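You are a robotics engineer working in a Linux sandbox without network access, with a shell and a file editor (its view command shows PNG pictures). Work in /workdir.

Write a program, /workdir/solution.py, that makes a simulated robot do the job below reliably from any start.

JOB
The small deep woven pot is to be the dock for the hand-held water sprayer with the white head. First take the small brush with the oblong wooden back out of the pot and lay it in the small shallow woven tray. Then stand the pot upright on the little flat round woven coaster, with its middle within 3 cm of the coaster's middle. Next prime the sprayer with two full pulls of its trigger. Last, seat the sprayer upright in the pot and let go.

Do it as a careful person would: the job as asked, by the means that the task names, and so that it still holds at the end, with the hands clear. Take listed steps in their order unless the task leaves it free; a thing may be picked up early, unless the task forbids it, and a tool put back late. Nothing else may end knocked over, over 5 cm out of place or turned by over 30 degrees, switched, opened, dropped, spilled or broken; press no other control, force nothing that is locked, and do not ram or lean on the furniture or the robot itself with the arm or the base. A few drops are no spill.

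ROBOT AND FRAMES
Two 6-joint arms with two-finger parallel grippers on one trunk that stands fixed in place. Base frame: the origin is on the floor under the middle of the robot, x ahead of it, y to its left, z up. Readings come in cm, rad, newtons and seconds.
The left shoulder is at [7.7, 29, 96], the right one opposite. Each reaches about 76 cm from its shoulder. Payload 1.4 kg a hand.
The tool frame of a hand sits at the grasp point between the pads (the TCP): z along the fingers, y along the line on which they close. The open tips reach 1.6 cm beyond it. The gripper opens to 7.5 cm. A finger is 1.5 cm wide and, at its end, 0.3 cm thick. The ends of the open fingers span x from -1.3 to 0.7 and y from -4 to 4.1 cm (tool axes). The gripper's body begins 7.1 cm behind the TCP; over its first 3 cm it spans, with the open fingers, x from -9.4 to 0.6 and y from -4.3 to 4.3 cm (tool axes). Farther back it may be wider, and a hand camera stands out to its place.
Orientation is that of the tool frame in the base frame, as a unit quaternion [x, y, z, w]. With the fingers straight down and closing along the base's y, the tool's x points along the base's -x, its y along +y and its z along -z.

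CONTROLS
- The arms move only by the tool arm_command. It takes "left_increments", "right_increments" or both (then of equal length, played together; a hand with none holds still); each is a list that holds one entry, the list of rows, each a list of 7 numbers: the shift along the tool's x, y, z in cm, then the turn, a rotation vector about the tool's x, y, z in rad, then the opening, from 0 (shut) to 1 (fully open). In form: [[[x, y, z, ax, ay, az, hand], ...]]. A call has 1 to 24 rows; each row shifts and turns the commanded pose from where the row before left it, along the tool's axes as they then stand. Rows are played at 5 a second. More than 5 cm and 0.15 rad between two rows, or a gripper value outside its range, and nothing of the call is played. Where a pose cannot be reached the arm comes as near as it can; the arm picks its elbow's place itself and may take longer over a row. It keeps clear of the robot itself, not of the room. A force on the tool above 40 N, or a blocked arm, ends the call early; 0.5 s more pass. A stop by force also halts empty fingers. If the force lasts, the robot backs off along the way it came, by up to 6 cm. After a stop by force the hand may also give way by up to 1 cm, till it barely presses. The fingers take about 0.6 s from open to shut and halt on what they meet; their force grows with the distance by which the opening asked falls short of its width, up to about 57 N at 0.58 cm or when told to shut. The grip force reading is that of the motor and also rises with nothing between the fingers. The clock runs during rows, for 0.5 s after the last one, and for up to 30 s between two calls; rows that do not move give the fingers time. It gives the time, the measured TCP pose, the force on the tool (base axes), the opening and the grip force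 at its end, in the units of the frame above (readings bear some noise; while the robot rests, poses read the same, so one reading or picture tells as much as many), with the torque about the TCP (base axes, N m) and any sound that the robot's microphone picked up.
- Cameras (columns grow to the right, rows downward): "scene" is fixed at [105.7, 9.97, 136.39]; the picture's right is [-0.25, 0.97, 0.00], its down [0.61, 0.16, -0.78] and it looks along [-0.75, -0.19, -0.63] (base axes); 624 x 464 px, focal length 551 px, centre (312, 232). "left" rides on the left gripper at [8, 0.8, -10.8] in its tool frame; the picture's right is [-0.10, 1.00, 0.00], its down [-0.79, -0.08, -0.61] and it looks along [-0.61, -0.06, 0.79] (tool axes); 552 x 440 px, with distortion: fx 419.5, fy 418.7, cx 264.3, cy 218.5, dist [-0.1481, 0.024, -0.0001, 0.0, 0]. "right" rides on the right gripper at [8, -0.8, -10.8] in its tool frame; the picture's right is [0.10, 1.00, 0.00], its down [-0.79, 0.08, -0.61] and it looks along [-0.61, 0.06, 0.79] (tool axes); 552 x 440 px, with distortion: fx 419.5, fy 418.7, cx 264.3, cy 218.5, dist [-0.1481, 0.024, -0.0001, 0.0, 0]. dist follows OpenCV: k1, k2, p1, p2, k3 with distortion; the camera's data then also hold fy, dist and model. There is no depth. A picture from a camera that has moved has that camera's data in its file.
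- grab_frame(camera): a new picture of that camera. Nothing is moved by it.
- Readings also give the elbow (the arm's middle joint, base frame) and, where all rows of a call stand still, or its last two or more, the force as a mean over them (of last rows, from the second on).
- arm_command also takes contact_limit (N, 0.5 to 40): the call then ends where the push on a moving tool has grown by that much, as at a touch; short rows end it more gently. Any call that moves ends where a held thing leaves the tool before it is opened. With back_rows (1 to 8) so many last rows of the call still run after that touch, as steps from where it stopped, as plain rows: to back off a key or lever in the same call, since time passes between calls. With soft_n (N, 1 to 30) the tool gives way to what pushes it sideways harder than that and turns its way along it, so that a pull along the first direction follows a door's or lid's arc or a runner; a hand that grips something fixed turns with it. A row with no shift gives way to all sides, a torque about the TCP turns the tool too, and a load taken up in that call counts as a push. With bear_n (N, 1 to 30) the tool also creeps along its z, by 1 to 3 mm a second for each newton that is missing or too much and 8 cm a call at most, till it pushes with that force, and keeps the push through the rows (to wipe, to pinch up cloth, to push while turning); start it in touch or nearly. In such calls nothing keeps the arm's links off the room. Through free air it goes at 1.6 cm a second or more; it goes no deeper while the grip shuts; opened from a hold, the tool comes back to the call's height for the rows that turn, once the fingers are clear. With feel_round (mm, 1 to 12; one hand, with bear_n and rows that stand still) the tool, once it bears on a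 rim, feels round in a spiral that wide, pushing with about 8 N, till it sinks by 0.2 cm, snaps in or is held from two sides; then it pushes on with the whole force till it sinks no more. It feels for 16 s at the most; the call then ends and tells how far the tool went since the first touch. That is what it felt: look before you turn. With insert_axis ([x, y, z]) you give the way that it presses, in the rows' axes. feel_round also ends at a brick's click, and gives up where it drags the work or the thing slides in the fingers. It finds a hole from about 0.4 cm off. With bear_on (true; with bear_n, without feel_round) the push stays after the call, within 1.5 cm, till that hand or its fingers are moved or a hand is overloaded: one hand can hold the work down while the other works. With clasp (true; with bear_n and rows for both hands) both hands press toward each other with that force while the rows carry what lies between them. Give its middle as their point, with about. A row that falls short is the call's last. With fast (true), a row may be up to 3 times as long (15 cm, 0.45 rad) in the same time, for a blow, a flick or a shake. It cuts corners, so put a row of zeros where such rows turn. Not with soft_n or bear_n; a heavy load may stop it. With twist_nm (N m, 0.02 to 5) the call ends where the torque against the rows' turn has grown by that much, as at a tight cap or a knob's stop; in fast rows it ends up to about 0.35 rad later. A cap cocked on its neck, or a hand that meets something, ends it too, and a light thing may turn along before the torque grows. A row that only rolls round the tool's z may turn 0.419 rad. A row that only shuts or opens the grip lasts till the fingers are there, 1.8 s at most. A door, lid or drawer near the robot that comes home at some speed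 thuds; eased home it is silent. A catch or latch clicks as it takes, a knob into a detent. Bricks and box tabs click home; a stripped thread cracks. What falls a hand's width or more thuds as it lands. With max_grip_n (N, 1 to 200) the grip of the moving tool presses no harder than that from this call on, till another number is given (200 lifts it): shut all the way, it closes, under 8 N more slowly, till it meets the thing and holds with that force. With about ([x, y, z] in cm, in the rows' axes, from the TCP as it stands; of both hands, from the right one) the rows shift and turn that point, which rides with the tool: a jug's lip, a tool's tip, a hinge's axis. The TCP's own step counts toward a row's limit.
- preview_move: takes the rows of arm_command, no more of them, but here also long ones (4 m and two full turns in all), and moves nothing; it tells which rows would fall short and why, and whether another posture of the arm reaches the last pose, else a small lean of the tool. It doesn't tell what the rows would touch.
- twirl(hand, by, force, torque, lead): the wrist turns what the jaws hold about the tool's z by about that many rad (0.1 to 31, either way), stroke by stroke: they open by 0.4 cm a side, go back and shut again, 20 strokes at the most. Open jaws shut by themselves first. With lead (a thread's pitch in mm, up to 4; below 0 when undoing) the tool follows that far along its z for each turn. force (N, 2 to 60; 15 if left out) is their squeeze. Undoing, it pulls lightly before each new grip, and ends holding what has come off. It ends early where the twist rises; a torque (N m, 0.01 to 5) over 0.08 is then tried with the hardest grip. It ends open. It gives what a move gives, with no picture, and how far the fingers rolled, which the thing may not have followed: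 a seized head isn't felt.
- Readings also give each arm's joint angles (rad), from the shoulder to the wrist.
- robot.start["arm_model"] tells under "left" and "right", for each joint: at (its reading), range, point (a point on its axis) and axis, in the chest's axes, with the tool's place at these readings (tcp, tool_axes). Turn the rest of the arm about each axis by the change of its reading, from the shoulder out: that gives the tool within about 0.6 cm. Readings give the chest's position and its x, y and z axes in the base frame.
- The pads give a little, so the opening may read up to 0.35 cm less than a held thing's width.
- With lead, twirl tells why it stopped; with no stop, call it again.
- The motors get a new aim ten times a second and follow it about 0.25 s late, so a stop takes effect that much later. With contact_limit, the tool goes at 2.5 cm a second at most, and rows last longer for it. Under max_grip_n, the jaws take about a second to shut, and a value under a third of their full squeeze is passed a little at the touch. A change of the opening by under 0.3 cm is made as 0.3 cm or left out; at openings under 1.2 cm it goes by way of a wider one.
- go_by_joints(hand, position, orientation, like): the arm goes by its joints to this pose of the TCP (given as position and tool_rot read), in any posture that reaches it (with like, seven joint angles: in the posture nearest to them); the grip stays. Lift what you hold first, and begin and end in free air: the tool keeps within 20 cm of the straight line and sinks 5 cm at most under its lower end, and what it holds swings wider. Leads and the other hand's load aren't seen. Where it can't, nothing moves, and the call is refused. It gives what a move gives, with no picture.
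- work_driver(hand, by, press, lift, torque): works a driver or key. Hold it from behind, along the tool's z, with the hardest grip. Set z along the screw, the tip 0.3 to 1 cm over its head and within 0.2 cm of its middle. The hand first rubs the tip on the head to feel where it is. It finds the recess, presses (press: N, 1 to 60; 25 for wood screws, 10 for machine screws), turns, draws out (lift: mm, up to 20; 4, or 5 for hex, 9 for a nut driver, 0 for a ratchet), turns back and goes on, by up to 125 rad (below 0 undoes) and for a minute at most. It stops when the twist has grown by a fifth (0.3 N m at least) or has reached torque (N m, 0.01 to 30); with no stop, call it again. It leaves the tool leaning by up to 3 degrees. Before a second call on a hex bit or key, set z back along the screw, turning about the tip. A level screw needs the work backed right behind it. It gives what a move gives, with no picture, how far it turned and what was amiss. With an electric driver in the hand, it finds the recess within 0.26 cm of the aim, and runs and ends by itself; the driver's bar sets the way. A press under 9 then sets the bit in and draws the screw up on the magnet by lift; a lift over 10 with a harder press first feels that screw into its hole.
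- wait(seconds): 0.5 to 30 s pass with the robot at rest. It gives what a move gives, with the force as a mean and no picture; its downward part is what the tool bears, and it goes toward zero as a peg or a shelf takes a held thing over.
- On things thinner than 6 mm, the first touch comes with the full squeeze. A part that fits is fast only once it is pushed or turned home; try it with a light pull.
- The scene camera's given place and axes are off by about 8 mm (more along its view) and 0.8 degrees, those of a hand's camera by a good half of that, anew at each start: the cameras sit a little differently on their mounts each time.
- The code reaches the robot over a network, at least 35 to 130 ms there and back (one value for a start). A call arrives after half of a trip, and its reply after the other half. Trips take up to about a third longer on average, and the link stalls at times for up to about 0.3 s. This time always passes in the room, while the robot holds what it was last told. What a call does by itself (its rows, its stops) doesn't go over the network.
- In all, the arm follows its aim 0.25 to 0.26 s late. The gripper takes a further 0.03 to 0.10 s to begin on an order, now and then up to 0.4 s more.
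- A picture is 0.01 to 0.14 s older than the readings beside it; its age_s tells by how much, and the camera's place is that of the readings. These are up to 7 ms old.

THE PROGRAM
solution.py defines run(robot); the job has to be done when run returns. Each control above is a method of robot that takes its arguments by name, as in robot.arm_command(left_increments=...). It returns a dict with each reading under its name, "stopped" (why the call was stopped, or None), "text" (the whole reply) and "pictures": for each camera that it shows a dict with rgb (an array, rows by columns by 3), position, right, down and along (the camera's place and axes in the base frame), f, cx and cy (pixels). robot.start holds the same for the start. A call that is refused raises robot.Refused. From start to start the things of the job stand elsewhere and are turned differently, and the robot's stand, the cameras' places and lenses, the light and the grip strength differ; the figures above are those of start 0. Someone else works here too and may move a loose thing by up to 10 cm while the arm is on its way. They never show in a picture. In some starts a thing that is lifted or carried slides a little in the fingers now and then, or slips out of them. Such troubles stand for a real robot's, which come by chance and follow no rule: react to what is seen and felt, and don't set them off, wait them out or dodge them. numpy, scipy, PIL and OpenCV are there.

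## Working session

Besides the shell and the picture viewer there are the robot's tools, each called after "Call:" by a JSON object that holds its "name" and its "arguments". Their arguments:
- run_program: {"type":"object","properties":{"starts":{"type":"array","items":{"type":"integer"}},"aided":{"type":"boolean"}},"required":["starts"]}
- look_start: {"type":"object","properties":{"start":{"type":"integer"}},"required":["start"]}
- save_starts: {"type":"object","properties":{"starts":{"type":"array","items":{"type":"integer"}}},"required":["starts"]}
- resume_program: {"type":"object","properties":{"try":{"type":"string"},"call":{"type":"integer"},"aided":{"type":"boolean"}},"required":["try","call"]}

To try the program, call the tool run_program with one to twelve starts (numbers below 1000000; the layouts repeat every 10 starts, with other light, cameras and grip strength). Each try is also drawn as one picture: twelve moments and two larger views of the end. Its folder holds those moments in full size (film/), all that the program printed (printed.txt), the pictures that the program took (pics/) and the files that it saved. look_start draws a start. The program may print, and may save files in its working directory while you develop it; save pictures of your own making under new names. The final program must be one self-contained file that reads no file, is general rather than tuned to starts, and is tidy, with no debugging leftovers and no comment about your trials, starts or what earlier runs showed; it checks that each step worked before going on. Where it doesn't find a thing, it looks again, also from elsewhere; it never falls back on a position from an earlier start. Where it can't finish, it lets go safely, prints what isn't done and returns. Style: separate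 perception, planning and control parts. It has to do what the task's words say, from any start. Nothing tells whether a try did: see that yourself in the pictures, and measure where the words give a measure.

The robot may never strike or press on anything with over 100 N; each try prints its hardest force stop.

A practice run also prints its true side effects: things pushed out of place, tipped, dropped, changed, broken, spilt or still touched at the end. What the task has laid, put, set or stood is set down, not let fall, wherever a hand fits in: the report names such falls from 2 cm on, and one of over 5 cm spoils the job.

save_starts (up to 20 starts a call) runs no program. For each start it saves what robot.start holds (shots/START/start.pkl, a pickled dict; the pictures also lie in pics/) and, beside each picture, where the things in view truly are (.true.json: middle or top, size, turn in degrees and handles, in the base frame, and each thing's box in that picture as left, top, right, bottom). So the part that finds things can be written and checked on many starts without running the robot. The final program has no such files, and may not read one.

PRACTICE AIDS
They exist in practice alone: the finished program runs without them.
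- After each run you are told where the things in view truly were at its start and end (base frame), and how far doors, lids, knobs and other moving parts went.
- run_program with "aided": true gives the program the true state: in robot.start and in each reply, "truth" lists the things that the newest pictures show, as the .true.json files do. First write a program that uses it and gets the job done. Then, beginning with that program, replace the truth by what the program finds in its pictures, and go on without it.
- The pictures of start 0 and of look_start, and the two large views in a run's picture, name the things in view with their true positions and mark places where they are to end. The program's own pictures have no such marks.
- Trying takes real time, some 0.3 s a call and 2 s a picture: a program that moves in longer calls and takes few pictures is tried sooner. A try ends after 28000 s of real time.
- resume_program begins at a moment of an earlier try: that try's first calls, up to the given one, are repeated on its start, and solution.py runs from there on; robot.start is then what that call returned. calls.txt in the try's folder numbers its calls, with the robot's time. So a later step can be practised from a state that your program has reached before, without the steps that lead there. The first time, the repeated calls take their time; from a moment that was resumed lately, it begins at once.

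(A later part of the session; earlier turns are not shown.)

```bash
cd /workdir/dev; cat src/d_world.py
```

```text
class World:
    """Where the things and the hands truly are: one Kalman filter over all pictures.

    Beside each thing's place and yaw it keeps the errors of the scene camera, of each hand
    camera's mount, and of each hand's read pose (a lasting part and one that drifts as the arm
    moves).
    """

    SPREAD = {"scene": [0.9, 0.9, 1.4] + 3 * [0.8 * DEG], "mount": 3 * [0.45] + 3 * [0.45 * DEG],
              "bias": 3 * [0.3] + 3 * [2.5 * DEG], "drift": 3 * [0.4] + 3 * [1.4 * DEG],
              "thing": [6.0, 6.0, 0.5]}
    AREA = ((24, 86), (-46, 46))

    def __init__(self, start):
        keys = ([("scene", None)] + list(itertools.product(("mount", "bias", "drift"), HANDS))
                + [("thing", name) for name in SHAPES])
        spreads = [self.SPREAD[kind] for kind, _ in keys]
        ends = np.cumsum([len(s) for s in spreads])
        self.slot = {key: np.arange(end - len(s), end) for key, s, end in zip(keys, spreads, ends)}
        self.numbers, self.covariance = np.zeros(ends[-1]), np.diag(np.concatenate(spreads) ** 2)
        self.arms = {h: Kinematics(start["arm_model"][h], np.array(start["chest position"])) for h in HANDS}
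        self.known, self.held, self.finger_views = set(), {}, dict.fromkeys(HANDS, 0)
        self.read, self.opening, self.posture = {}, {}, {}
        self.take_readings(start)
        self.mount = {h: np.linalg.inv(self.read[h]) @ Picture(start["pictures"][h]).given_pose for h in HANDS}

    # ---- what is believed ----

    def standing(self):
        """The things that have been found and are in no hand."""
        carried = [name for name, _ in self.held.values()]
        return [name for name in SHAPES if name in self.known and name not in carried]

    def base_of(self, name):
        """The thing that this one stands in or on, if any."""
        for base in RESTS_ON.get(name, ()):
            apart = self.numbers[self.slot["thing", name][:2]] - self.numbers[self.slot["thing", base][:2]]
            if base in self.standing() and np.hypot(*apart) < 5:
                return base
        return None

    def level(self, name):
        base = self.base_of(name)
        return self.level(base) + FLOOR if base else TABLE_Z

    def place(self, name, numbers=None):
        x, y, yaw = (self.numbers if numbers is None else numbers)[self.slot["thing", name]]
        return pose((x, y, self.level(name)), turn("z", yaw))

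    def hand_error(self, hand, numbers=None):
        """Takes the tool frame as it is read to the true one."""
        numbers = self.numbers if numbers is None else numbers
        return nudge(numbers[self.slot["bias", hand]] + numbers[self.slot["drift", hand]])

    def tool(self, hand, numbers=None):
        return self.read[hand] @ self.hand_error(hand, numbers)

    def lens(self, hand, numbers=None):
        """The hand camera in the tool frame."""
        return self.mount[hand] @ nudge((self.numbers if numbers is None else numbers)[self.slot["mount", hand]])

    def eye(self, camera, picture, numbers):
        if camera == "scene":
            return picture.given_pose @ nudge(numbers[self.slot["scene", None]])
        return self.tool(camera, numbers) @ self.lens(camera, numbers)

    def take_readings(self, reply):
        for hand in HANDS:
            self.read[hand] = pose(reply[hand + "_position"], Rotation.from_quat(reply[hand + "_tool_rot"]).as_matrix())
            self.opening[hand] = reply[hand + "_opening"]
            posture = self.arms[hand].posture(self.read[hand])[0]
            change = np.linalg.norm(posture - self.posture.get(hand, posture))
            keep = np.exp(-change / 2.5 - min(change, 0.02))
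            self.posture[hand] = posture
            self.numbers[self.slot["drift", hand]] *= keep
            self.covariance = self.loosened(("drift", hand), keep)

    def loosened(self, key, keep=0.0):
        """The covariance with only this share of what is known about one slot kept."""
        slot, result = self.slot[key], self.covariance.copy()
        result[slot] *= keep
        result[:, slot] *= keep
        result[slot, slot] += (1 - keep ** 2) * np.square(self.SPREAD[key[0]])
        return result

    def expect(self, name, place):
        """A thing has been put about here."""
        self.numbers[self.slot["thing", name]] = (*place[:2, 3], yaw_of(place))
        self.covariance = self.loosened(("thing", name))
        self.known.add(name)

    def take(self, hand, name, tool_in_thing):
        self.held[hand] = name, np.linalg.inv(tool_in_thing)

    def load(self, hand):
        """Pose of the thing in this hand."""
        return self.tool(hand) @ self.held[hand][1]

    def release(self, hand):
        if hand in self.held:
            self.expect(self.held[hand][0], self.load(hand))
            del self.held[hand]

    # ---- what pictures add ----

    def hidden(self, camera, picture, name):
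        """Pixels in which the robot or another thing may hide this thing."""
        eye = self.eye(camera, picture, self.numbers)
        to_camera = np.linalg.inv(eye)
        mask = np.zeros(picture.rgb.shape[:2], np.uint8)
        distance = gap(eye, self.place(name)) if name in self.known else np.inf
        for hand in HANDS:
            if hand == camera:
                mask |= self.own_fingers(hand, picture)
            else:
                centres, radii = self.arms[hand].balls(self.posture[hand], self.hand_error(hand), self.opening[hand])
                for centre, radius in zip(apply(to_camera, centres), radii):
                    if centre[2] > 6 and np.abs(centre[:2]).max() < centre[2]:
                        pixel = tuple(int(v) for v in picture.project(centre))
                        cv2.circle(mask, pixel, int((radius + 0.7) * picture.scale(centre)), 1, -1)
            if hand in self.held:
                load = to_camera @ self.load(hand)
                cover = picture.cover([apply(load, part.points) for part in SHAPES[self.held[hand][0]]])
                mask |= cv2.dilate(cover, disc(1.2 * picture.scale(load[:3, 3])))
        lowest = SHAPES[name][0].points[:, 2].min()
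        for other in self.standing():
            place = to_camera @ self.place(other)
            alike = SHAPES[other][0].cue == SHAPES[name][0].cue
            before = SHAPES[other][-1].points[:, 2].max() > lowest and gap(eye, self.place(other)) < distance + 4
            if other != name and (alike or before) and (other != self.base_of(name) or other == "pot"):
                cover = picture.cover([apply(place, part.points) for part in SHAPES[other]])
                if (name, other) == ("brush", "pot"):
                    cover &= 1 - picture.cover([apply(place, lathe((POT_RADIUS - 0.4, POT_HEIGHT)))])
                mask |= cv2.dilate(cover, disc(0.8 * picture.scale(place[:3, 3])))
        return mask

    def own_fingers(self, hand, picture):
        solids = [finger(side, self.opening[hand], whole=True) for side in (-1, 1)]
        solids.append(box((-9.4, 0.8), (-7, 7), (-7.0, -7.6)))
        return cv2.dilate(picture.cover([apply(np.linalg.inv(self.lens(hand)), s) for s in solids]), disc(9))

    @staticmethod
    def softened(match, slot, spread):
        """The match, allowing for a bias of this spread in what it tells about one slot."""
        across = match.matrix[:, slot]
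        gain = across @ np.linalg.inv(across[slot] + np.diag(spread ** -2.0))
        return match._replace(matrix=match.matrix - gain @ across.T, vector=match.vector - gain @ match.vector[slot])

    def updated(self, mean, covariance, match):
        """Mean and covariance after a measurement, and how badly it agrees with this prior."""
        prior = np.linalg.inv(covariance)
        covariance = np.linalg.inv(prior + match.matrix)
        best = covariance @ (prior @ mean + match.vector)
        away = best - match.numbers
        misfit = ((best - mean) @ prior @ (best - mean) + away @ match.matrix @ away
                  + 2 * away @ (match.matrix @ match.numbers - match.vector))
        return best, covariance, misfit

    def see_fingers(self, hand, picture):
        """Finds how the camera sits on its mount, from the ends of the open fingers."""
        def place_of(numbers):
            return np.linalg.inv(self.lens(hand, numbers))

        place = place_of(self.numbers)
        parts = [Part("dark", finger(side, self.opening[hand])) for side in (-1, 1)]
        sighting = Sighting(picture, parts + [Part(None, box((-3, 1), (-6, 6), (-0.45, -0.7)))], 0, place)
        steps = np.arange(-1.3, 1.31, 0.1)
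        places = shifted(place, np.array(list(itertools.product(steps, steps, (-0.8, -0.4, 0, 0.4, 0.8)))))
        match = sighting.fit(place_of, self.numbers, self.covariance, self.slot["mount", hand],
                             places[np.argmax(sighting.score(places)[0])], (0.2, 0.12, 0.1))
        if match and match.of_view > 0.75:
            self.numbers, self.covariance, _ = self.updated(self.numbers, self.covariance, match)
            self.finger_views[hand] += 1

    def search(self, sighting, name, to_camera, heights, radius):
        """The pose on the table that matches the picture best."""
        step = 0.6 if name in YAW_PERIOD else 1.0
        middle = self.place(name)[:3, 3]
        spans = [(c - radius, c + radius) for c in middle[:2]] if radius else self.AREA
        levels = np.arange(-round(heights / step), round(heights / step) + 1) * step
        spots = np.stack(np.meshgrid(*(np.arange(a, b, step) for a, b in spans), middle[2] + levels), -1)
        places = pose(spots.reshape(-1, 3))
        places = places[np.argsort(-sighting.fill(to_camera @ places), kind="stable")[:3000]]
        if name in YAW_PERIOD:
            if name == "sprayer":
                places = places[np.argsort(-sighting.score(to_camera @ places, parts=1)[0])]
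            yaws = np.arange(0, YAW_PERIOD[name], 10 * DEG)
            places = (places[:250 if name == "brush" else 80, None] @ pose(rotation=turn("z", yaws))).reshape(-1, 4, 4)
        for finer in (0.5, 0.25):
            score = sighting.score(to_camera @ places)[0] - 0.02 * np.abs(places[:, 2, 3] - middle[2])
            best = places[np.argsort(-score)[:12]]
            shifts = finer * step * np.array(list(itertools.product((-1, 0, 1), (-1, 0, 1), (-1, 0, 1) if heights else (0,))))
            places = shifted(best[:, None], shifts).reshape(-1, 4, 4)
        return places[np.argmax(sighting.score(to_camera @ places)[0])]

    def see(self, camera, picture, name, anywhere=False):
        """Looks for a standing thing in a picture: at its last place, around it, or anywhere."""
        to_camera = np.linalg.inv(self.eye(camera, picture, self.numbers))
        near = self.place(name) if name in self.known else pose((*np.mean(self.AREA, 1), TABLE_Z))
        sighting = Sighting(picture, SHAPES[name], self.hidden(camera, picture, name), to_camera @ near)
        radii = [3.0, 13.0] if name in self.known and sighting.score(to_camera @ near)[1] > 0.3 else []
        for radius in radii + anywhere * [None]:
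            found = self.search(sighting, name, to_camera, 0.0 if camera == "scene" else 3.0, radius)
            if self.measure(camera, sighting, name, found):
                return True
        return False

    def measure(self, camera, sighting, name, found):
        """Fits a thing from about this pose on and, if it matches, takes that into the filter."""
        def place_of(numbers):
            return np.linalg.inv(self.eye(camera, sighting.picture, numbers)) @ self.place(name, numbers)

        key, before = ("thing", name), self.place(name)
        errors = [("scene", None)] if camera == "scene" else [(kind, camera) for kind in ("mount", "bias", "drift")]
        free = np.concatenate([self.slot[k] for k in errors + [key]])
        yaw = self.numbers[self.slot[key][2]]
        yaw += wrapped(yaw_of(found) - yaw, YAW_PERIOD[name]) if name in YAW_PERIOD else 0
        anew, loose = self.numbers.copy(), self.loosened(key)
        anew[self.slot[key]] = (*found[:2, 3], yaw)
        first = np.linalg.inv(self.eye(camera, sighting.picture, self.numbers)) @ pose(found[:3, 3], turn("z", yaw))
        match = sighting.fit(place_of, anew, loose, free if name in YAW_PERIOD else free[:-1], first)
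        if match is None or match.of_whole < 0.2 or match.of_view < 0.6:
            return False
        match = self.softened(match, self.slot[key], (0.05 + 2 / sighting.scale(first)) * np.array([1, 1, 0.15]))
        self.covariance[self.slot[key], self.slot[key]] += np.square([0.06, 0.06, 0.3 * DEG])
        moved, stayed = self.updated(anew, loose, match), self.updated(self.numbers, self.covariance, match)
        if name in self.known and stayed[2] < min(moved[2] + 12, 30):
            self.numbers, self.covariance, _ = stayed
        elif moved[2] < 20 and match.of_whole > 0.3 and np.diag(moved[1])[self.slot[key][:2]].sum() < 9:
            contents = [other for other in self.standing() if self.base_of(other) == name]
            self.numbers, self.covariance, _ = moved
            for other in contents:
                self.expect(other, shifted(self.place(other), (self.place(name) - before)[:3, 3]))
        else:
            return False
        self.known.add(name)
        return True


class Eyes:
    """Takes pictures and brings the world up to date with them."""

    def __init__(self, robot, world):
        self.robot, self.world = robot, world

    def look(self, cameras, lost=()):
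        """Gives the things that were seen. Lost things are searched for all over the table."""
        seen = set()
        for camera in cameras:
            seen |= self.study(camera, self.robot.grab_frame(camera=camera)["pictures"][camera], set(lost) - seen)
        return seen

    def study(self, camera, data, lost=()):
        world, picture, seen = self.world, Picture(data), set()
        if camera in HANDS and camera not in world.held and world.finger_views[camera] < 3:
            world.see_fingers(camera, picture)
        for name in ("sprayer", "tray", "pot", "coaster", "brush"):
            if name == "brush" and name not in world.known and "pot" in world.known:
                world.expect(name, world.place("pot"))
            if (name in lost or name in world.standing()) and world.see(camera, picture, name, name in lost):
                seen.add(name)
        return seen
```

```bash
cd /workdir/dev; cat src/e_kin.py src/f_plan.py
```

```text
# ======================================================================================
# Planning
# ======================================================================================

class Kinematics:
    """Closed-form model of one arm, measured off the robot's own arm model.

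    A posture holds the arm's bearing, its shoulder, elbow and wrist angles, and the hand's
    swing and roll.
    """

    # Balls (x, y, z, radius) in the tool frame that enclose a finger, and the hand behind it.
    FINGER = ((0, 0.2, 1.0, 0.7), (-0.7, 0.3, -0.8, 1.3), (-1.3, 0.7, -3.3, 1.9), (-2, 1.2, -6, 2.4))
    HAND = np.array([(x, y, -8.8, 2.6) for x in (-1.0, -4.4, -7.6) for y in (-4.4, 0, 4.4)]
                    + [(-4.4, 0, z, 3.6) for z in (-12.5, -16, -19.5)]
                    + [(1.5, 0, -12.3, 1.5), (5.0, 0, -12.1, 1.5), (8.7, 0.7, -11.8, 1.4), (8.7, -0.7, -11.8, 1.4)])

    def __init__(self, model, chest):
        joints = [i for i, axis in enumerate(model["axis"]) if np.any(axis)]
        at, ranges, point, axis = (np.array(model[key])[joints] for key in ("at", "range", "point", "axis"))
        ahead = np.cross(axis[1], UP)
        wrist = point[5] + axis[5] * ((point[4] - point[5]) @ axis[5])
        chain = np.array([complex(p[2], (p - point[0]) @ ahead) for p in (*point[1:4], wrist)])
        self.base = np.array([*point[0][:2], 0]) + chest
        self.shoulder, self.links = chain[0], np.abs(np.diff(chain))
        self.wrist = np.array(model["tool_axes"]) @ (wrist - model["tcp"])
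        self.straight = at[2] - np.diff(np.angle(np.diff(chain)))[0]
        half = np.diff(ranges)[:, 0] / 2
        self.limits = np.array([(-1.6, 1.6), ranges[1], (self.straight, ranges[2, 1]), ranges[3],
                                (-half[4], half[4]), (-half[5], half[5])])

    def bearing(self, place):
        return np.arctan2(place[..., 1, 3] - self.base[1], place[..., 0, 3] - self.base[0])

    def joints(self, posture):
        """Shoulder, elbow and the two wrist points."""
        slopes = np.cumsum(posture[..., 1:4], -1) - (0, self.straight, 0)
        chain = np.cumsum(self.links * np.exp(1j * slopes), -1)
        chain = self.shoulder + np.concatenate([0 * chain[..., :1], chain], -1)
        bearing = posture[..., :1]
        return self.base + np.stack([chain.imag * np.cos(bearing), chain.imag * np.sin(bearing), chain.real], -1)

    def tool(self, posture):
        rotation = (turn("z", posture[..., 0]) @ turn("y", posture[..., 1:4].sum(-1))
                    @ turn("x", posture[..., 4]) @ turn("z", posture[..., 5]))
        return pose(self.joints(posture)[..., 3, :] - rotation @ self.wrist, rotation)

    def posture(self, tool):
        """The posture for a tool pose, and its slack: about how many cm are left to any limit."""
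        wrist = apply(tool, self.wrist[None])[..., 0, :] - self.base
        bearing = np.arctan2(wrist[..., 1], wrist[..., 0])
        m = turn("z", -bearing) @ tool[..., :3, :3]
        slope = wrapped(np.arctan2(m[..., 0, 2], m[..., 2, 2]) - 2) + 2
        upper, fore, last = self.links
        span = (wrist[..., 2] + 1j * np.hypot(wrist[..., 0], wrist[..., 1])
                - self.shoulder - last * np.exp(1j * slope))
        bend = np.arccos(np.clip((np.abs(span) ** 2 - upper ** 2 - fore ** 2) / (2 * upper * fore), -1, 1))
        lean = np.angle(span) - np.angle(upper + fore * np.exp(1j * bend))
        posture = np.stack([bearing, lean, bend + self.straight, slope - lean - bend - self.straight,
                            -np.arcsin(np.clip(m[..., 1, 2], -1, 1)), np.arctan2(m[..., 1, 0], m[..., 1, 1])], -1)
        room = 15 * np.minimum(posture - self.limits[:, 0], self.limits[:, 1] - posture)
        return posture, np.minimum(room.min(-1), upper + fore - np.abs(span))

    def balls(self, posture, error, opening):
        """Centres and radii of balls that enclose fingers, hand and arm, in this order."""
        fingers = [(x, side * (opening / 2 + y), z, radius) for side in (-1, 1) for x, y, z, radius in self.FINGER]
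        hand = np.vstack([fingers, self.HAND])
        joints = self.joints(posture)
        shares = np.array([0, 0.25, 0.5, 0.75])[:, None, None]
        arm = joints[..., None, :3, :] * (1 - shares) + joints[..., None, 1:, :] * shares
        arm = arm.reshape(posture.shape[:-1] + (12, 3))
        return (np.concatenate([apply(self.tool(posture) @ error, hand[:, :3]), arm], -2),
                np.concatenate([hand[:, 3], np.full(12, 4.2)]))


def aimed(azimuth, tilt):
    """Orientation of a tool with a level closing axis; the tilt counts from straight down."""
    return turn("z", azimuth) @ turn("y", -tilt) @ np.diag([-1.0, 1.0, -1.0])


# How a thing is taken, in the thing's frame: the tool as it comes, and once the thing has settled
# between the pads; the way out; the opening to come with; the openings that tell of a good hold;
# how awkward the grip is.
Grip = namedtuple("Grip", "tool held way opening widths cost")


def way_out(tool, upward):
    way = upward * UP - tool[:3, 2]
    return way / np.linalg.norm(way)


def brush_grips():
    """Across the wooden back, with the wedge of the fingers upright in the pot."""
    for azimuth, tilt, lean in itertools.product((0, 180), (20, 30, 40), range(-24, 25, 8)):
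        held = pose(2.5 * UP, aimed(azimuth * DEG, tilt * DEG))
        tool = pose(2.5 * UP, turn("x", lean * DEG) @ held[:3, :3])
        yield Grip(tool, held, way_out(tool, 1.2), 6.0, (2.6, 4.4), (lean / 10) ** 2 + ((tilt - 26) / 12) ** 2)


def pot_grips():
    """A pinch of the wall, with one finger inside."""
    for azimuth, side, tilt in itertools.product(range(0, 360, 15), (-1, 1), (25, 35, 45, 53, 60)):
        tool = pose(rotation=turn("z", azimuth * DEG)) @ pose((0.4, side * 5.8, 4.9), aimed(0, tilt * DEG))
        yield Grip(tool, tool, way_out(tool, 0.5), 4.4, (0.12, 1.8), ((tilt - 35) / 15) ** 2)


def sprayer_grips():
    """On the collar, clear of the trigger."""
    for azimuth, tilt in itertools.product(range(-80, 81, 10), (50, 62, 75, 82, 90)):
        if tilt >= 75 or abs(azimuth) <= 20:
            tool = pose(15.2 * UP, aimed(azimuth * DEG, tilt * DEG))
            way = -np.array([np.cos(azimuth * DEG), np.sin(azimuth * DEG), 0])
            yield Grip(tool, tool, way, 4.9, (2.9, 4.1), (azimuth / 70) ** 2 + ((tilt - 80) / 12) ** 2)


def trigger_grips():
    """From the side: one finger behind the collar, the other before the trigger."""
    for side, tilt in itertools.product((-1, 1), (76, 83, 90)):
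        tool = pose((1.5, 0, 15.4), aimed(side * np.pi / 2, tilt * DEG))
        yield Grip(tool, tool, np.array([0, -side, 0]), FULL_OPENING, (4.6, 5.6), ((tilt - 84) / 8) ** 2)


GRIPS = {"brush": brush_grips, "pot": pot_grips, "sprayer": sprayer_grips}
STAND_OFF = 9.0


class Planner:
    """Chooses hands, grips and ways by reach and by the room left to everything else."""

    # The things as upright cylinders: (x, radius, height).
    BODIES = {"tray": [(0, 8.3, 2.2)], "pot": [(0, 6.2, POT_HEIGHT)], "coaster": [(0, 4.6, FLOOR)],
              "brush": [(x, 2.0, 3.4) for x in (-3, 0, 3)],
              "sprayer": [(0, 3.2, 21.4), (3.2, 1.5, 21.4), (5.0, 1.3, 21.4)]}
    HALF_WIDTH = 54     # of the space that the arms keep to

    def __init__(self, world):
        self.world = world

    # ---- room and reach ----

    def cylinders(self, name, place):
        """Level middles, radii and top heights."""
        bodies = np.array(self.BODIES[name])
        middles = apply(place, bodies[:, :1] * (1, 0, 0))
        return middles[..., :2], bodies[:, 1], middles[..., 2] + bodies[:, 2]

    def distance(self, points, name, place):
        middles, radii, tops = self.cylinders(name, place)
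        aside = np.linalg.norm(points[..., None, :2] - middles, axis=-1) - radii
        above = points[..., None, 2] - tops
        return (np.hypot(aside.clip(0), above.clip(0)) + np.maximum(aside, above).clip(None, 0)).min(-1)

    def room(self, hand, postures, opening, touched=(), other_posture=None):
        """Least distance from the arm to anything; the fingers may meet the touched things."""
        world, other = self.world, other_hand(hand)
        centres, radii = world.arms[hand].balls(postures, world.hand_error(hand), opening)
        is_finger = np.arange(len(radii)) < 2 * len(Kinematics.FINGER)
        room = np.minimum(centres[..., 2] - TABLE_Z + 2 * is_finger, self.HALF_WIDTH - np.abs(centres[..., 1]))
        # Things that are not part of the job may stand to either side of those that are.
        sides = [world.place(name)[1, 3] for name in world.standing()] + [-26, 26]
        inside = np.minimum(centres[..., 1] - min(sides), max(sides) - centres[..., 1]) + 14
        room = np.minimum(room, np.maximum(inside, centres[..., 2] - TABLE_Z - 11))
        for name in world.standing():
            room = np.minimum(room, self.distance(centres, name, world.place(name)) + 99 * is_finger * (name in touched))
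        posture = world.posture[other] if other_posture is None else other_posture
        for centre, radius in list(zip(*world.arms[other].balls(posture, np.eye(4), FULL_OPENING)))[::2]:
            room = np.minimum(room, np.linalg.norm(centres - centre, axis=-1) - radius - 3)
        return (room - radii).min(-1)

    def posture(self, hand, tools):
        return self.world.arms[hand].posture(tools @ np.linalg.inv(self.world.hand_error(hand)))

    def cost(self, hand, tools, opening, touched):
        """How bad each set of tool poses (the last axis) is, with the other hand at rest."""
        postures, slack = self.posture(hand, tools)
        cost, reached = np.full(slack.shape[:-1], np.inf), slack.min(-1) > 0
        if reached.any():
            rest = self.posture(other_hand(hand), self.rest(other_hand(hand)))[0]
            room = self.room(hand, postures[reached], opening, touched, rest).min(-1)
            cost[reached] = (1.5 * (2.5 - slack[reached].min(-1)).clip(0) ** 2 + (3.5 - room).clip(0) ** 2
                             + 0.4 * (postures[reached][..., 4:] ** 2).sum(-1).mean(-1) + np.where(room > 0, 0, np.inf))
        return cost

    # ---- grips and goals ----

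    def rest(self, hand, watched=(55, 0, TABLE_Z)):
        """A pose out of the other hand's way, with this point in its camera's view."""
        base = self.world.arms[hand].base
        position = np.array([base[0] + 24, 1.15 * base[1], TABLE_Z + 25])
        ahead = (watched - position)[:2]
        tilt = np.arctan2(np.linalg.norm(ahead) + 12, position[2] + 6 - watched[2]) - 26 * DEG
        azimuth = np.arctan2(ahead[1], ahead[0])
        return pose(position, aimed(np.clip(azimuth, -60 * DEG, 60 * DEG), np.clip(tilt, 10 * DEG, 45 * DEG)))

    def reach_cost(self, hand, name, place, grips, lift=0.0):
        """The cost of coming to each grip on a thing at each of these places, and of lifting it."""
        tools = place[..., None, :, :] @ np.array([grip.tool for grip in grips])
        ways = (place[..., None, :3, :3] @ np.array([grip.way for grip in grips])[..., None])[..., 0]
        keys = np.stack([tools, shifted(tools, STAND_OFF / 2 * ways), shifted(tools, STAND_OFF * ways),
                         shifted(tools, lift * UP)], -3)
        return self.cost(hand, keys, grips[0].opening, {name, "coaster", *RESTS_ON[name]})

    def goals(self, name, base, yaw):
        """Poses in which a thing may be put down on a base (a thing, or a spot), and their costs."""
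        middle = self.world.place(base)[:3, 3] + FLOOR * UP if isinstance(base, str) else base
        offsets = np.vstack([(0, 0, 0), lathe(*[(r, 0) for r in {"pot": (0.8, 1.6)}.get(name, (0.6,))], sides=8)])
        turns = np.arange(-150, 151, 10) * DEG
        places = pose((middle + offsets)[:, None], turn("z", yaw + turns))
        costs = 2.5 * (offsets ** 2).sum(1)[:, None] + 0.6 * turns ** 2
        return places.reshape(-1, 4, 4), costs.ravel()

    def best_goal(self, hand, name, grip, base, yaw):
        places, costs = self.goals(name, base, yaw)
        held = grip._replace(tool=grip.held)
        costs = costs + self.reach_cost(hand, name, places, [held], POT_HEIGHT + 2 if base == "pot" else 3)[:, 0]
        return costs.min(), places[np.argmin(costs)]

    def transfer(self, name, base):
        """Cost, hand and grip with which a thing is best taken to a base."""
        place, grips = self.world.place(name), list(GRIPS[name]())
        lift = POT_HEIGHT + 2 if self.world.base_of(name) == "pot" else 3
        options = [(cost + grip.cost, hand, grip) for hand in HANDS
                   for cost, grip in zip(self.reach_cost(hand, name, place, grips, lift), grips)]
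        best = (np.inf, None, None)
        for cost, hand, grip in sorted(options, key=lambda option: option[0]):
            if cost < best[0]:
                cost += self.best_goal(hand, name, grip, base, yaw_of(place))[0]
                best = min(best, (cost, hand, grip), key=lambda option: option[0])
        return best

    def priming(self, place):
        """Cost, hand and grip with which the trigger of a sprayer at this place is best pulled."""
        grips = list(trigger_grips())
        return min(((cost + grip.cost, hand, grip) for hand in HANDS
                    for cost, grip in zip(self.reach_cost(hand, "sprayer", place, grips), grips)),
                   key=lambda option: option[0])

    # ---- ways ----

    def transit(self, hand, tool):
        """Tool poses that take an empty hand to a pose by its joints, clear of everything."""
        world, arm = self.world, self.world.arms[hand]

        def detours(end):
            back = -np.array([np.cos(arm.bearing(end)), np.sin(arm.bearing(end)), 0])
            shifts = np.array([up * UP + inward * back for up, inward in ((8, 0), (16, 5), (5, 10), (14, 18))])
            postures = self.posture(hand, shifted(end, shifts))[0].clip(*(arm.limits + (0.1, -0.1)).T)
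            return [[]] + [[posture] for posture in postures]

        start, goal, best = world.posture[hand], self.posture(hand, tool)[0], (np.inf,)
        middles = ([], [self.posture(hand, self.rest(hand))[0]])
        for middle, leave, arrive in itertools.product(middles, detours(world.tool(hand)), detours(tool)):
            knots = np.array([start, *leave, *middle, *arrive, goal])
            way = np.r_[0, np.cumsum(np.linalg.norm(np.diff(knots, axis=0) * (45, 45, 30, 20, 15, 10), axis=1))]
            if way[-1] / 100 < best[0]:
                samples = np.linspace(0, way[-1], int(way[-1] / 2.5) + 2)
                postures = np.stack([np.interp(samples, way, column) for column in knots.T], -1)
                room = self.room(hand, postures, FULL_OPENING)
                wanted = np.minimum(room[0] + 0.15 * samples, room[-1] + 0.15 * samples[::-1]).clip(None, 5)
                lack = (wanted - room).max()
                best = min(best, (way[-1] / 100 + lack, lack, postures), key=lambda option: option[0])
        if best[1] > 3.5:
            raise Setback("there is no free way for the arm")
        return list(arm.tool(best[2][1:]) @ world.hand_error(hand))

    def carry(self, hand, goal):
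        """Tool poses that take the load to just above a goal, as low as the things under it allow."""
        world = self.world
        (name, hold), start = world.held[hand], world.load(hand)
        shares = np.linspace(0, 1, int(gap(start, goal) / 1.5) + 6)[:, None]
        across = np.cross(UP, (goal - start)[:3, 3])
        swing = Rotation.from_rotvec(shares * vector_of(goal[:3, :3] @ start[:3, :3].T)).as_matrix()
        best = (np.inf, None)
        for bow in (0, -0.2, 0.2, -0.45, 0.45, -0.8, 0.8):
            spots = start[:3, 3] + shares * (goal - start)[:3, 3] + bow * 2 * shares * (1 - shares) * across
            middles, radii, _ = self.cylinders(name, pose(spots, swing @ start[:3, :3]))
            heights = np.full(len(spots), TABLE_Z + FLOOR + 2.0)
            for other in world.standing():
                for middle, radius, top in zip(*self.cylinders(other, world.place(other))):
                    over = (np.linalg.norm(middles - middle, axis=-1) - radii).min(-1) < radius + 2.0
                    heights = np.maximum(heights, over * (top + 2.3))
            spots[:, 2] = (heights - 1.5 * np.linalg.norm(spots[:, None, :2] - spots[:, :2], axis=-1)).max(1)
            tools = pose(spots, swing @ start[:3, :3]) @ np.linalg.inv(hold)
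            postures, slack = self.posture(hand, tools)
            room = self.room(hand, postures, world.opening[hand]).min()
            cost = 0.3 * (spots[:, 2].max() - TABLE_Z) + 2 * abs(bow) + max(0, 3 - room) ** 2 + max(0, 1 - slack.min()) ** 2
            if room > 0 and slack.min() > -1.5 and cost < best[0]:
                best = (cost, list(tools))
        if best[1] is None:
            raise Setback(f"there is no free way for the {name}")
        return best[1]
```

```bash
cd /workdir/dev; cat src/g_control.py; cat devtail.py build.sh lib.py rp.py he1.py he2.py
```

```text
# ======================================================================================
# Control
# ======================================================================================

class Hands:
    """Moves the arms. Goals are true poses; the hands' errors are taken off here.

    The joints are soft, so every call starts from the measured pose. While a hand is loaded, its
    command has to lead that pose by centimetres; this lead is kept track of.
    """

    ROW_TURN = 0.12

    def __init__(self, robot, world):
        self.robot, self.world = robot, world
        self.asked = dict.fromkeys(HANDS, 1.0)
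        self.lead = dict.fromkeys(HANDS, np.eye(4))

    def led(self, hand, read):
        """The command that takes the hand to this pose: the lead's shift is in the base's axes."""
        return pose(read[:3, 3] + self.lead[hand][:3, 3], read[:3, :3] @ self.lead[hand][:3, :3])

    def send(self, hand, commands):
        """Plays one row for each of these commanded poses."""
        last, rows = self.led(hand, self.world.read[hand]), []
        for command in commands:
            step, last = np.linalg.inv(last) @ command, command
            rows.append([*step[:3, 3].tolist(), *vector_of(step[:3, :3]).tolist(), self.asked[hand]])
        reply = self.robot.arm_command(**{hand + "_increments": [rows]})
        self.world.take_readings(reply)
        read, short = self.world.read[hand], "out of reach" in reply["text"]
        if hand not in self.world.held:
            self.lead[hand] = np.eye(4)
        elif not short and not reply["stopped"]:
            self.lead[hand] = pose((last - read)[:3, 3], read[:3, :3].T @ last[:3, :3])
        if reply["stopped"]:
            raise Setback(f"the {hand} arm was stopped: {reply['stopped']}")
        return not short

    def divided(self, start, ends, step):
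        """Poses along straight lines through the ends, at most a row apart."""
        poses = []
        for end in ends:
            count = int(way_length(start, end, step / self.ROW_TURN) / step) + 1
            spin = vector_of(start[:3, :3].T @ end[:3, :3])
            poses += [pose((start + share * (end - start))[:3, 3], start[:3, :3] @ rotation_of(share * spin))
                      for share in np.arange(1, count + 1) / count]
            start = end
        return poses

    def follow(self, hand, tools, step, per_call=18):
        """Goes through these poses by at most this many cm a row; tells whether all were in reach."""
        way = self.divided(self.world.read[hand], np.array(tools) @ np.linalg.inv(self.world.hand_error(hand)), step)
        while way:
            part = self.divided(self.world.read[hand], way[:per_call], 1.1 * step)[:24]
            if not self.send(hand, [self.led(hand, read) for read in part]):
                return False
            way = way[per_call:]
        return True

    def miss(self, hand, tool, height_counts=1.0):
        now = self.world.tool(hand)
        return way_length(now, shifted(tool, (1 - height_counts) * (now - tool)[2, 3] * UP), 12)

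    def settle(self, hand, tool, within, step=1.5, tries=3, height_counts=0.6):
        """Goes to a pose, and makes up for what the soft joints leave undone."""
        for _ in range(tries):
            if self.miss(hand, tool, height_counts) > within:
                self.follow(hand, [tool], step)

    def set_opening(self, hand, opening, rows=2):
        """Opens or shuts the fingers, and gives the opening that they come to."""
        self.asked[hand] = float(opening / FULL_OPENING)
        self.send(hand, rows * [self.led(hand, self.world.read[hand])])
        return self.world.opening[hand]

    def take_weight(self, hand, height=2.0):
        """Lifts in short steps, so that the hand stays level while the load comes on it."""
        top = shifted(self.world.tool(hand), height * UP)
        for _ in range(7):
            left = (top - self.world.tool(hand))[2, 3]
            if left > 0.5:
                self.follow(hand, [shifted(top, min(0, 1.5 - left) * UP)], 0.8)

    def touch_down(self, hand, depth):
        """Lowers the load until it stands, and lets the ground take its weight over."""
        lowest = self.world.tool(hand)[2, 3] - depth
        for _ in range(int(depth / 0.4) + 1):
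            before = self.world.tool(hand)
            self.follow(hand, [shifted(before, -0.7 * UP)], 0.4)
            if not lowest < self.world.tool(hand)[2, 3] < before[2, 3] - 0.2:
                break
        read = self.world.read[hand]
        self.send(hand, self.divided(self.led(hand, read), [shifted(read, -0.2 * UP)], 0.8)[:24])


class Job:
    """The four steps, each checked and tried again if need be."""

    TRIES = 5
    ON_TARGET = {"brush": 3.6, "pot": 2.3, "sprayer": 2.4}      # cm from the base's middle

    def __init__(self, robot):
        self.robot, self.world = robot, World(robot.start)
        self.eyes, self.planner = Eyes(robot, self.world), Planner(self.world)
        self.hands = Hands(robot, self.world)
        self.exits, self.pulls = {}, 0

    def run(self):
        for camera in ("scene", *HANDS):
            self.eyes.study(camera, self.robot.start["pictures"][camera], SHAPES.keys() - self.world.known - {"brush"})
        steps = [("lay the brush in the tray", lambda: self.bring("brush", "tray")),
                 ("stand the pot on the coaster", lambda: self.bring("pot", "coaster")),
                 ("prime the sprayer", self.prime),
                 ("seat the sprayer in the pot", lambda: self.bring("sprayer", "pot"))]
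        while steps and self.attempt(*steps[0]):
            steps.pop(0)
        self.withdraw()
        print("Not done: " + "; ".join(text for text, _ in steps) if steps else "The job is done.")

    def attempt(self, text, step):
        for _ in range(self.TRIES):
            try:
                step()
                return True
            except (Setback, self.robot.Refused) as trouble:
                print(f"Trying to {text}: {trouble}")
                self.let_go()
        return False

    # ---- looking ----

    def go(self, hand, tool):
        if not any(self.hands.follow(hand, self.planner.transit(hand, tool), 4.0) for _ in range(3)):
            raise Setback(f"the {hand} arm falls short")

    def watch(self, hand, point):
        tool = self.planner.rest(hand, point)
        if self.hands.miss(hand, tool) > 3:
            self.go(hand, tool)

    def find(self, *names):
        """Makes sure that these things have just been seen."""
        missing = set(names) - self.eyes.look(["scene"], set(names) - self.world.known)
        spots = [self.world.place(name)[:3, 3] for name in sorted(missing & self.world.known)]
        sweep = [np.array([x, y, TABLE_Z]) for x, y in ((55, 0), (42, -22), (42, 22), (68, -22), (68, 22))]
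        for turn_number, spot in enumerate(spots + sweep):
            if not missing:
                return
            idle = [hand for hand in HANDS if hand not in self.exits]
            for hand in idle:
                self.watch(hand, spot)
            missing -= self.eyes.look(idle + ["scene"], missing if turn_number >= len(spots) else ())
        if missing:
            raise Setback("can't find the " + " or the ".join(sorted(missing)))

    # ---- taking and putting down ----

    def reach(self, hand, name, grip, within):
        """Brings the open fingers round a thing, looking again at every stage."""
        world, hands, planned = self.world, self.hands, self.world.place(name)

        def aim(distance):
            return world.place(name) @ shifted(grip.tool, distance * grip.way)

        self.watch(other_hand(hand), planned[:3, 3])
        self.go(hand, aim(STAND_OFF))
        hands.set_opening(hand, grip.opening)
        self.exits[hand] = [aim(STAND_OFF)]
        for distance in (STAND_OFF, 5.5, 3.2):
            hands.settle(hand, aim(distance), 0.5, tries=2)
            if name not in self.eyes.look([hand] + (distance == STAND_OFF) * ["scene"]):
                self.find(name)
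            if way_length(planned, world.place(name), 12) > 4:
                raise Setback(f"the {name} has been moved")
        hands.settle(hand, aim(3.2), within)
        hands.settle(hand, aim(0), within, step=0.8)
        self.exits[hand] = [aim(STAND_OFF / 2), aim(STAND_OFF)]

    def leave(self, hand):
        if hand in self.exits:
            self.hands.follow(hand, self.exits.pop(hand), 1.5)

    def check_hold(self, hand, grip):
        if not grip.widths[0] < self.world.opening[hand] < grip.widths[1]:
            raise Setback(f"the fingers do not hold the {self.world.held[hand][0]}")

    def pick(self, hand, name, grip):
        self.reach(hand, name, grip, 0.4)
        hold = grip.held.copy()
        hold[2, 3] = self.world.tool(hand)[2, 3] - self.world.level(name)
        self.hands.set_opening(hand, 0)
        self.world.take(hand, name, hold)
        self.grip = grip._replace(held=hold)
        self.check_hold(hand, grip)
        self.hands.take_weight(hand)

    def put(self, hand, base):
        """Carries the load over a base, looks where that is now, and sets it down."""
        world, hands, grip, name = self.world, self.hands, self.grip, self.world.held[hand][0]
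        for _ in range(4):
            cost, goal = self.planner.best_goal(hand, name, grip, base, yaw_of(world.load(hand)))
            if np.isinf(cost):
                raise Setback(f"the {name} can't be put down there")
            aimed_at, way = world.place(base), self.planner.carry(hand, goal)
            hands.follow(hand, way, 1.8, per_call=5)
            self.check_hold(hand, grip)
            self.eyes.look(["scene", other_hand(hand)])
            if gap(aimed_at, world.place(base)) < 1.5:
                break
        else:
            raise Setback(f"the {base} does not stay in its place")
        tool = shifted(goal, (world.place(base) - aimed_at)[:3, 3]) @ grip.held
        hands.settle(hand, shifted(tool, (way[-1] - tool)[2, 3] * UP), 0.4, height_counts=0.2)
        hands.follow(hand, [shifted(tool, 1.2 * UP)], 1.0)
        hands.follow(hand, [shifted(tool, 0.5 * UP)], 0.8)
        hands.touch_down(hand, 2.5)
        self.release(hand)

    def release(self, hand):
        world, grip = self.world, self.grip
        way = world.load(hand)[:3, :3] @ grip.way
        world.release(hand)
        self.hands.set_opening(hand, grip.opening, rows=4)
        self.exits[hand] = [shifted(world.tool(hand), STAND_OFF * way)]
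        self.leave(hand)

    def let_go(self):
        """After a setback: empties the hands and draws them back."""
        for hand in HANDS:
            try:
                if hand in self.world.held:
                    self.release(hand)
                self.leave(hand)
            except (Setback, self.robot.Refused) as trouble:
                print(f"Letting go: {trouble}")

    def withdraw(self):
        for hand in HANDS:
            try:
                self.watch(hand, np.array([55, 0, TABLE_Z]))
            except (Setback, self.robot.Refused) as trouble:
                print(f"Withdrawing: {trouble}")

    # ---- the steps ----

    def bring(self, name, base):
        world = self.world
        self.find(name, *[base] * (world.base_of(name) != base))
        if gap(world.place(name), world.place(base)) < self.ON_TARGET[name]:
            return
        _, hand, grip = self.planner.transfer(name, base)
        if hand is None:
            raise Setback(f"no hand can take the {name} to the {base}")
        self.pick(hand, name, grip)
        self.put(hand, base)
        self.eyes.look([hand])
        self.find(name)
        if gap(world.place(name), world.place(base)) > self.ON_TARGET[name]:
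            raise Setback(f"the {name} is off the middle of the {base}")

    def prime(self):
        self.find("sprayer")
        cost, hand, grip = self.planner.priming(self.world.place("sprayer"))
        if np.isinf(cost):
            raise Setback("no hand can reach the trigger")
        self.reach(hand, "sprayer", grip, 0.2)
        while self.pulls < 2:
            width = self.hands.set_opening(hand, 0, rows=4)
            self.hands.set_opening(hand, FULL_OPENING, rows=8)
            if not grip.widths[0] < width < grip.widths[1]:
                raise Setback("the trigger was not pulled all the way")
            self.pulls += 1
        self.leave(hand)


def run(robot):
    Job(robot).run()


# ---- development only ----
import pickle as _pk, time as _tm, traceback as _tb
_N={'small bristle brush':'brush','small woven tray':'tray','woven pot':'pot','woven coaster':'coaster','water sprayer':'sprayer'}
class _Rec:
    def __init__(s,robot): s._r=robot; s.start=robot.start; s.Refused=robot.Refused; s.log=[('start',{},s._pack(robot.start))]
    def _pack(s,r):
        r=dict(r); r['pictures']={c:{**p,'rgb':cv2.imencode('.png',np.ascontiguousarray(p['rgb']))[1]} for c,p in (r.get('pictures') or {}).items()}; return r
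    def __getattr__(s,n):
        def f(**k):
            try: r=getattr(s._r,n)(**k)
            except s.Refused as e: s.log.append((n,k,{'refused':str(e)})); raise
            s.log.append((n,k,s._pack(r))); return r
        return f
_run=run
def run(robot):
    rec=_Rec(robot)
    try: _run(rec)
    except Exception: _tb.print_exc()
    finally: _pk.dump(rec.log,open('log.pkl','wb'))
#!/bin/bash
cd /workdir/dev; cat src/*.py > /workdir/solution.py
[ "$1" = final ] || cat devtail.py >> /workdir/solution.py
python -c "import ast;ast.parse(open('/workdir/solution.py').read())" && wc -l /workdir/solution.py
import glob,pickle,json,sys,os,time
for _f in sorted(glob.glob('/workdir/dev/src/*.py')): exec(compile(open(_f).read(),_f,'exec'))
from mont import mont
np.set_printoptions(precision=2,suppress=True,linewidth=200)
NAMES={'small bristle brush':'brush','small woven tray':'tray','woven pot':'pot','woven coaster':'coaster','water sprayer':'sprayer'}
def truth_poses(T):
    o={}
    for t in T:
        if t['name'] in NAMES and 'centre' in t:
            n=NAMES[t['name']]; y=t['yaw']*DEG+(np.pi if n=='sprayer' else 0)
            o[n]=pose([*t['centre'][:2],t['foot_top_z'][0]],turn('z',y))
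    return o
def draw(im,pic,parts,place,col=(0,255,0),k=2):
    for p in parts:
        if p.cue:
            h=cv2.convexHull(np.round(((pic.project(apply(place,p.points))+.5)*k-.5)*16).astype(np.int32))
            cv2.polylines(im,[h],True,col,1,cv2.LINE_AA,4)
def big(pic,k=2): return cv2.resize(pic.rgb.astype(np.uint8),None,fx=k,fy=k,interpolation=cv2.INTER_CUBIC)
def tcp(r,h): return pose(r[h+'_position'],Rotation.from_quat(r[h+'_tool_rot']).as_matrix())
def shot(s): return pickle.load(open(f'/workdir/shots/{s}/start.pkl','rb'))
def shot_truth(s): return truth_poses(json.load(open(f'/workdir/shots/{s}/pics/000_scene.true.json'))['things'])

LAST={}
_fit=Sighting.fit
def _fit2(self,place_of,*a,**k):
    m=_fit(self,place_of,*a,**k); LAST.update(match=m,place=place_of(m.numbers) if m else None,sighting=self); return m
Sighting.fit=_fit2
def logpic(run,i,cam=None):
    L=pickle.load(open(glob.glob(f'/workdir/runs/{run}*')[0]+'/log.pkl','rb')); P=L[i][2]['pictures']; p=P[cam or list(P)[0]]
    return Picture({**p,'rgb':cv2.imdecode(p['rgb'],1)})
"""replay a logged run:  rp.py RUN [-v] [-p call,call,...]"""
from lib import *
import lib
run_=sys.argv[1]; V='-v' in sys.argv
PICS=[int(x) for x in sys.argv[sys.argv.index('-p')+1].split(',')] if '-p' in sys.argv else []
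LO,HI=[int(x) for x in sys.argv[sys.argv.index('-r')+1].split(',')] if '-r' in sys.argv else (0,9999)
L=pickle.load(open(glob.glob(f'/workdir/runs/{run_}*')[0]+'/log.pkl','rb'))
def unpack(r):
    r=dict(r); r['pictures']={c:{**p,'rgb':cv2.imdecode(p['rgb'],1)} for c,p in r['pictures'].items()}; return r
class End(BaseException): pass
class R:
    class Refused(Exception): pass
    def __init__(s): s.start=unpack(L[0][2]); s.i=0; s.T=truth_poses(s.start.get('truth',[]))
    def __getattr__(s,n):
        def f(**k):
            s.i+=1
            if s.i>=len(L) or s.i>HI: raise End
            if L[s.i][0]!=n or (n=='grab_frame' and k!=L[s.i][1]): print('DIVERGED at',s.i,n,L[s.i][0]); raise End
            r=L[s.i][2]
            if 'refused' in r: raise s.Refused(r['refused'])
            s.T.update(truth_poses(r.get('truth') or []))
            if n=='arm_command' and V and s.i>=LO:
                h='left' if 'left_increments' in k else 'right'; rows=np.array(L[s.i][1][h+'_increments'][0]); p=job.world.read[h]
                for row in rows: p=p@nudge(row[:6])
                e=(tcp(r,h)-p)[:3,3]; ang=np.linalg.norm(vector_of(tcp(r,h)[:3,:3]@p[:3,:3].T))/DEG
                fn=[f.function for f in __import__('inspect').stack()[2:6] if f.function not in ('follow','send','<lambda>','attempt','run')]
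                print(f"{s.i:3d} t{r['clock']:.0f} {h[0]} {'/'.join(fn[::-1])} n{len(rows)} at{np.round(r[h+'_position'],1)} miss{np.round(e,1)} {ang:.1f}d o{r[h+'_opening']:.2f} g{r[h+'_finger_force']:.0f} F{np.round(r[h+'_ft_force'])}",r['stopped'] or '','REACH' if 'out of reach' in r['text'] else '')
            return unpack(r)
        return f
rob=R(); job=Job(rob); ims=[]; out=[]
_see=World.see; _study=Eyes.study
def see(self,cam,pic,n,*a,**k):
    LAST.clear(); before=self.place(n); pre=np.linalg.inv(self.eye(cam,pic,self.numbers))@before; ok=_see(self,cam,pic,n,*a,**k); m=LAST.get('match')
    if LAST:
        o=f"{n[:3]}{'' if ok else ' XX'} {m and m.of_whole or 0:.2f}/{m and m.of_view or 0:.2f}"
        if ok:
            if n in rob.T: e=(self.place(n)-rob.T[n])[:2,3]; o+=f' e{e[0]:.1f},{e[1]:.1f}'+(f',{wrapped(yaw_of(self.place(n))-yaw_of(rob.T[n]),YAW_PERIOD[n])/DEG:.0f}' if n in YAW_PERIOD else '')
            if gap(before,self.place(n))>1.5 and rob.i: o+=f' JUMP{gap(before,self.place(n)):.1f}'
        out.append(o)
        if rob.i in PICS:
            draw(cur[0],pic,SHAPES[n],pre,(255,0,0),1)
            if m: draw(cur[0],pic,SHAPES[n],LAST['place'],(0,255,0) if ok else (255,0,255),1)
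    return ok
cur=[None]
def study(self,cam,data,*a,**k):
    out.clear(); cur[0]=data['rgb'].copy(); r=_study(self,cam,data,*a,**k)
    if rob.i in PICS: ims.append(cur[0])
    he=(self.world.numbers[self.world.slot['bias',cam]]+self.world.numbers[self.world.slot['drift',cam]])*[1,1,1,57,57,57] if cam!='scene' else ''
    if rob.i>=LO and (V or any('JUMP' in o for o in out)): print(f'{rob.i:3d}   {cam}',' | '.join(out),np.round(he,1) if V and cam!='scene' else '')
    return r
World.see=see; Eyes.study=study
try: job.run()
except End: pass
if ims: mont(ims,'../view/a.png',3)
"""collect hand-camera measurements against the truth"""
import sys
src=open('rp.py').read().replace("try: job.run()\nexcept End: pass","")
exec(src)
M=[]
_m=World.measure
def measure(self,cam,si,name,found):
    ok=_m(self,cam,si,name,found)
    if ok and cam!='scene' and name in rob.T and LAST['match'].of_view>.7:
        tp=rob.T[name].copy(); rd=self.read[cam]; ln=self.lens(cam)
        if name not in YAW_PERIOD: tp[:3,:3]=np.eye(3)
        elif name=='brush': tp[:3,:3]=turn('z',yaw_of(self.place(name))+wrapped(yaw_of(tp)-yaw_of(self.place(name)),np.pi))
        po=lambda n: np.linalg.inv(rd@nudge(n)@ln)@tp@pose(n[6:9]*[1,1,1],turn('z',n[9]))
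        first=np.linalg.inv(self.eye(cam,si.picture,self.numbers))@pose(self.place(name)[:3,3],tp[:3,:3])
        s=.05+2/float(si.scale(first))
        m=_fit(si,lambda n:np.linalg.inv(rd@nudge(n)@ln)@tp@pose(n[6:9],turn('z',n[9])),np.zeros(10),np.diag(np.square([3,3,3,.15,.15,.15,s,s,s*.6,s*.15])),range(10),first)
        if m:
            m=World.softened(m,np.arange(6,10),np.array([s,s,s*.6,s*.15])*0+1e3) if 0 else m
            A=m.matrix.copy(); A[6:,6:]+=np.diag(np.array([s,s,s*.6,s*.15])**-2.); G=A[:6,6:]@np.linalg.inv(A[6:,6:])
            M.append(dict(i=rob.i,hand=cam,name=name,q=self.posture[cam],A=A[:6,:6]-G@A[6:,:6],b=m.vector[:6]-G@m.vector[6:],x=m.numbers[:6],fv=self.finger_views[cam]))
    return ok
World.measure=measure
LO=9999
try: job.run()
except End: pass
pickle.dump((M,job.world.arms),open(f'/tmp/he_{run_}.pkl','wb'))
from lib import *
def twists(arm,q):
    T=arm.tool(q); J=[]
    for j in range(6):
        D=np.linalg.inv(T)@arm.tool(q+1e-5*np.eye(6)[j]); J.append(np.r_[D[:3,3],vector_of(D[:3,:3])]/1e-5)
    return np.array(J).T
def torque(arm,q):
    def U(q):
        j=arm.joints(q); return 1.2*(j[0,2]+j[1,2])/2+1.0*(j[1,2]+j[2,2])/2+0.6*j[3,2]+0.9*apply(arm.tool(q),np.array([[-4,0,-10.]]))[0,2]
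    return np.array([(U(q+1e-5*e)-U(q))/1e-5 for e in np.eye(6)])*.0981
C=[.5]*3+[3*DEG]*3
models={'const':lambda a,q:(np.eye(6),[1]*3+[4*DEG]*3),
 'joint':lambda a,q:(np.c_[twists(a,q),np.eye(6)],[2*DEG]*6+[.25]*3+[.6*DEG]*3),
 'joint+c':lambda a,q:(np.c_[twists(a,q),np.eye(6)],[2*DEG]*6+C),
 'joint+flex':lambda a,q:(np.c_[twists(a,q),np.eye(6),twists(a,q)*torque(a,q)],[2*DEG]*6+[.25]*3+[.6*DEG]*3+[.01,.005,.005,.02,.02,.02]),
}
for f in sorted(glob.glob('/tmp/he_*.pkl')):
    M,arms=pickle.load(open(f,'rb'))
    for h in HANDS:
        ms=[m for m in M if m['hand']==h]
        if len(ms)<14: continue
        o=f'{f[8:-4]} {h[0]} n{len(ms)}'
        for k,fn in models.items():
            Hs=[fn(arms[h],m['q'])[0] for m in ms]; sd=np.array(fn(arms[h],ms[0]['q'])[1])
            A=np.diag(sd**-2.)+sum(H.T@m['A']@H for H,m in zip(Hs,ms)); p=np.linalg.solve(A,sum(H.T@m['b'] for H,m in zip(Hs,ms)))
            chi=[]
            for H,m in zip(Hs,ms):
                x0=np.linalg.solve(m['A']+np.diag(np.array([5,5,5,.3,.3,.3])**-2.),m['b']); d=H@p-x0; chi.append(d@m['A']@d)
            o+=f' | {k} {np.mean(chi):.1f}'
            if k=='joint': o+=str(np.round(p[:6]/DEG,1))
            if k=='joint+flex': o+=str(np.round(p[12:]/DEG,2))
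        print(o)
```

```bash
cd /workdir/dev; sed -i 's/m=_fit(si/m=lib._fit(si/' he1.py; diff -r src /tmp/src_007 && echo same; time (for s in 0 1 2 3 4 6 8 9; do echo $s; done | xargs -P2 -I{} sh -c 'OMP_NUM_THREADS=1 python he1.py 007_start{} 2>&1 | tail -2'); python he2.py 2>&1 | tail -20
```

```text
same
>     'srcSz' is [1 x 7]

>     'srcSz' is [1 x 7]

>     'srcSz' is [1 x 7]

>     'srcSz' is [1 x 7]

>     'srcSz' is [1 x 7]

>     'srcSz' is [1 x 7]

>     'srcSz' is [1 x 7]

>     'srcSz' is [1 x 7]

real	0m8.282s
user	0m11.412s
sys	0m2.064s
```

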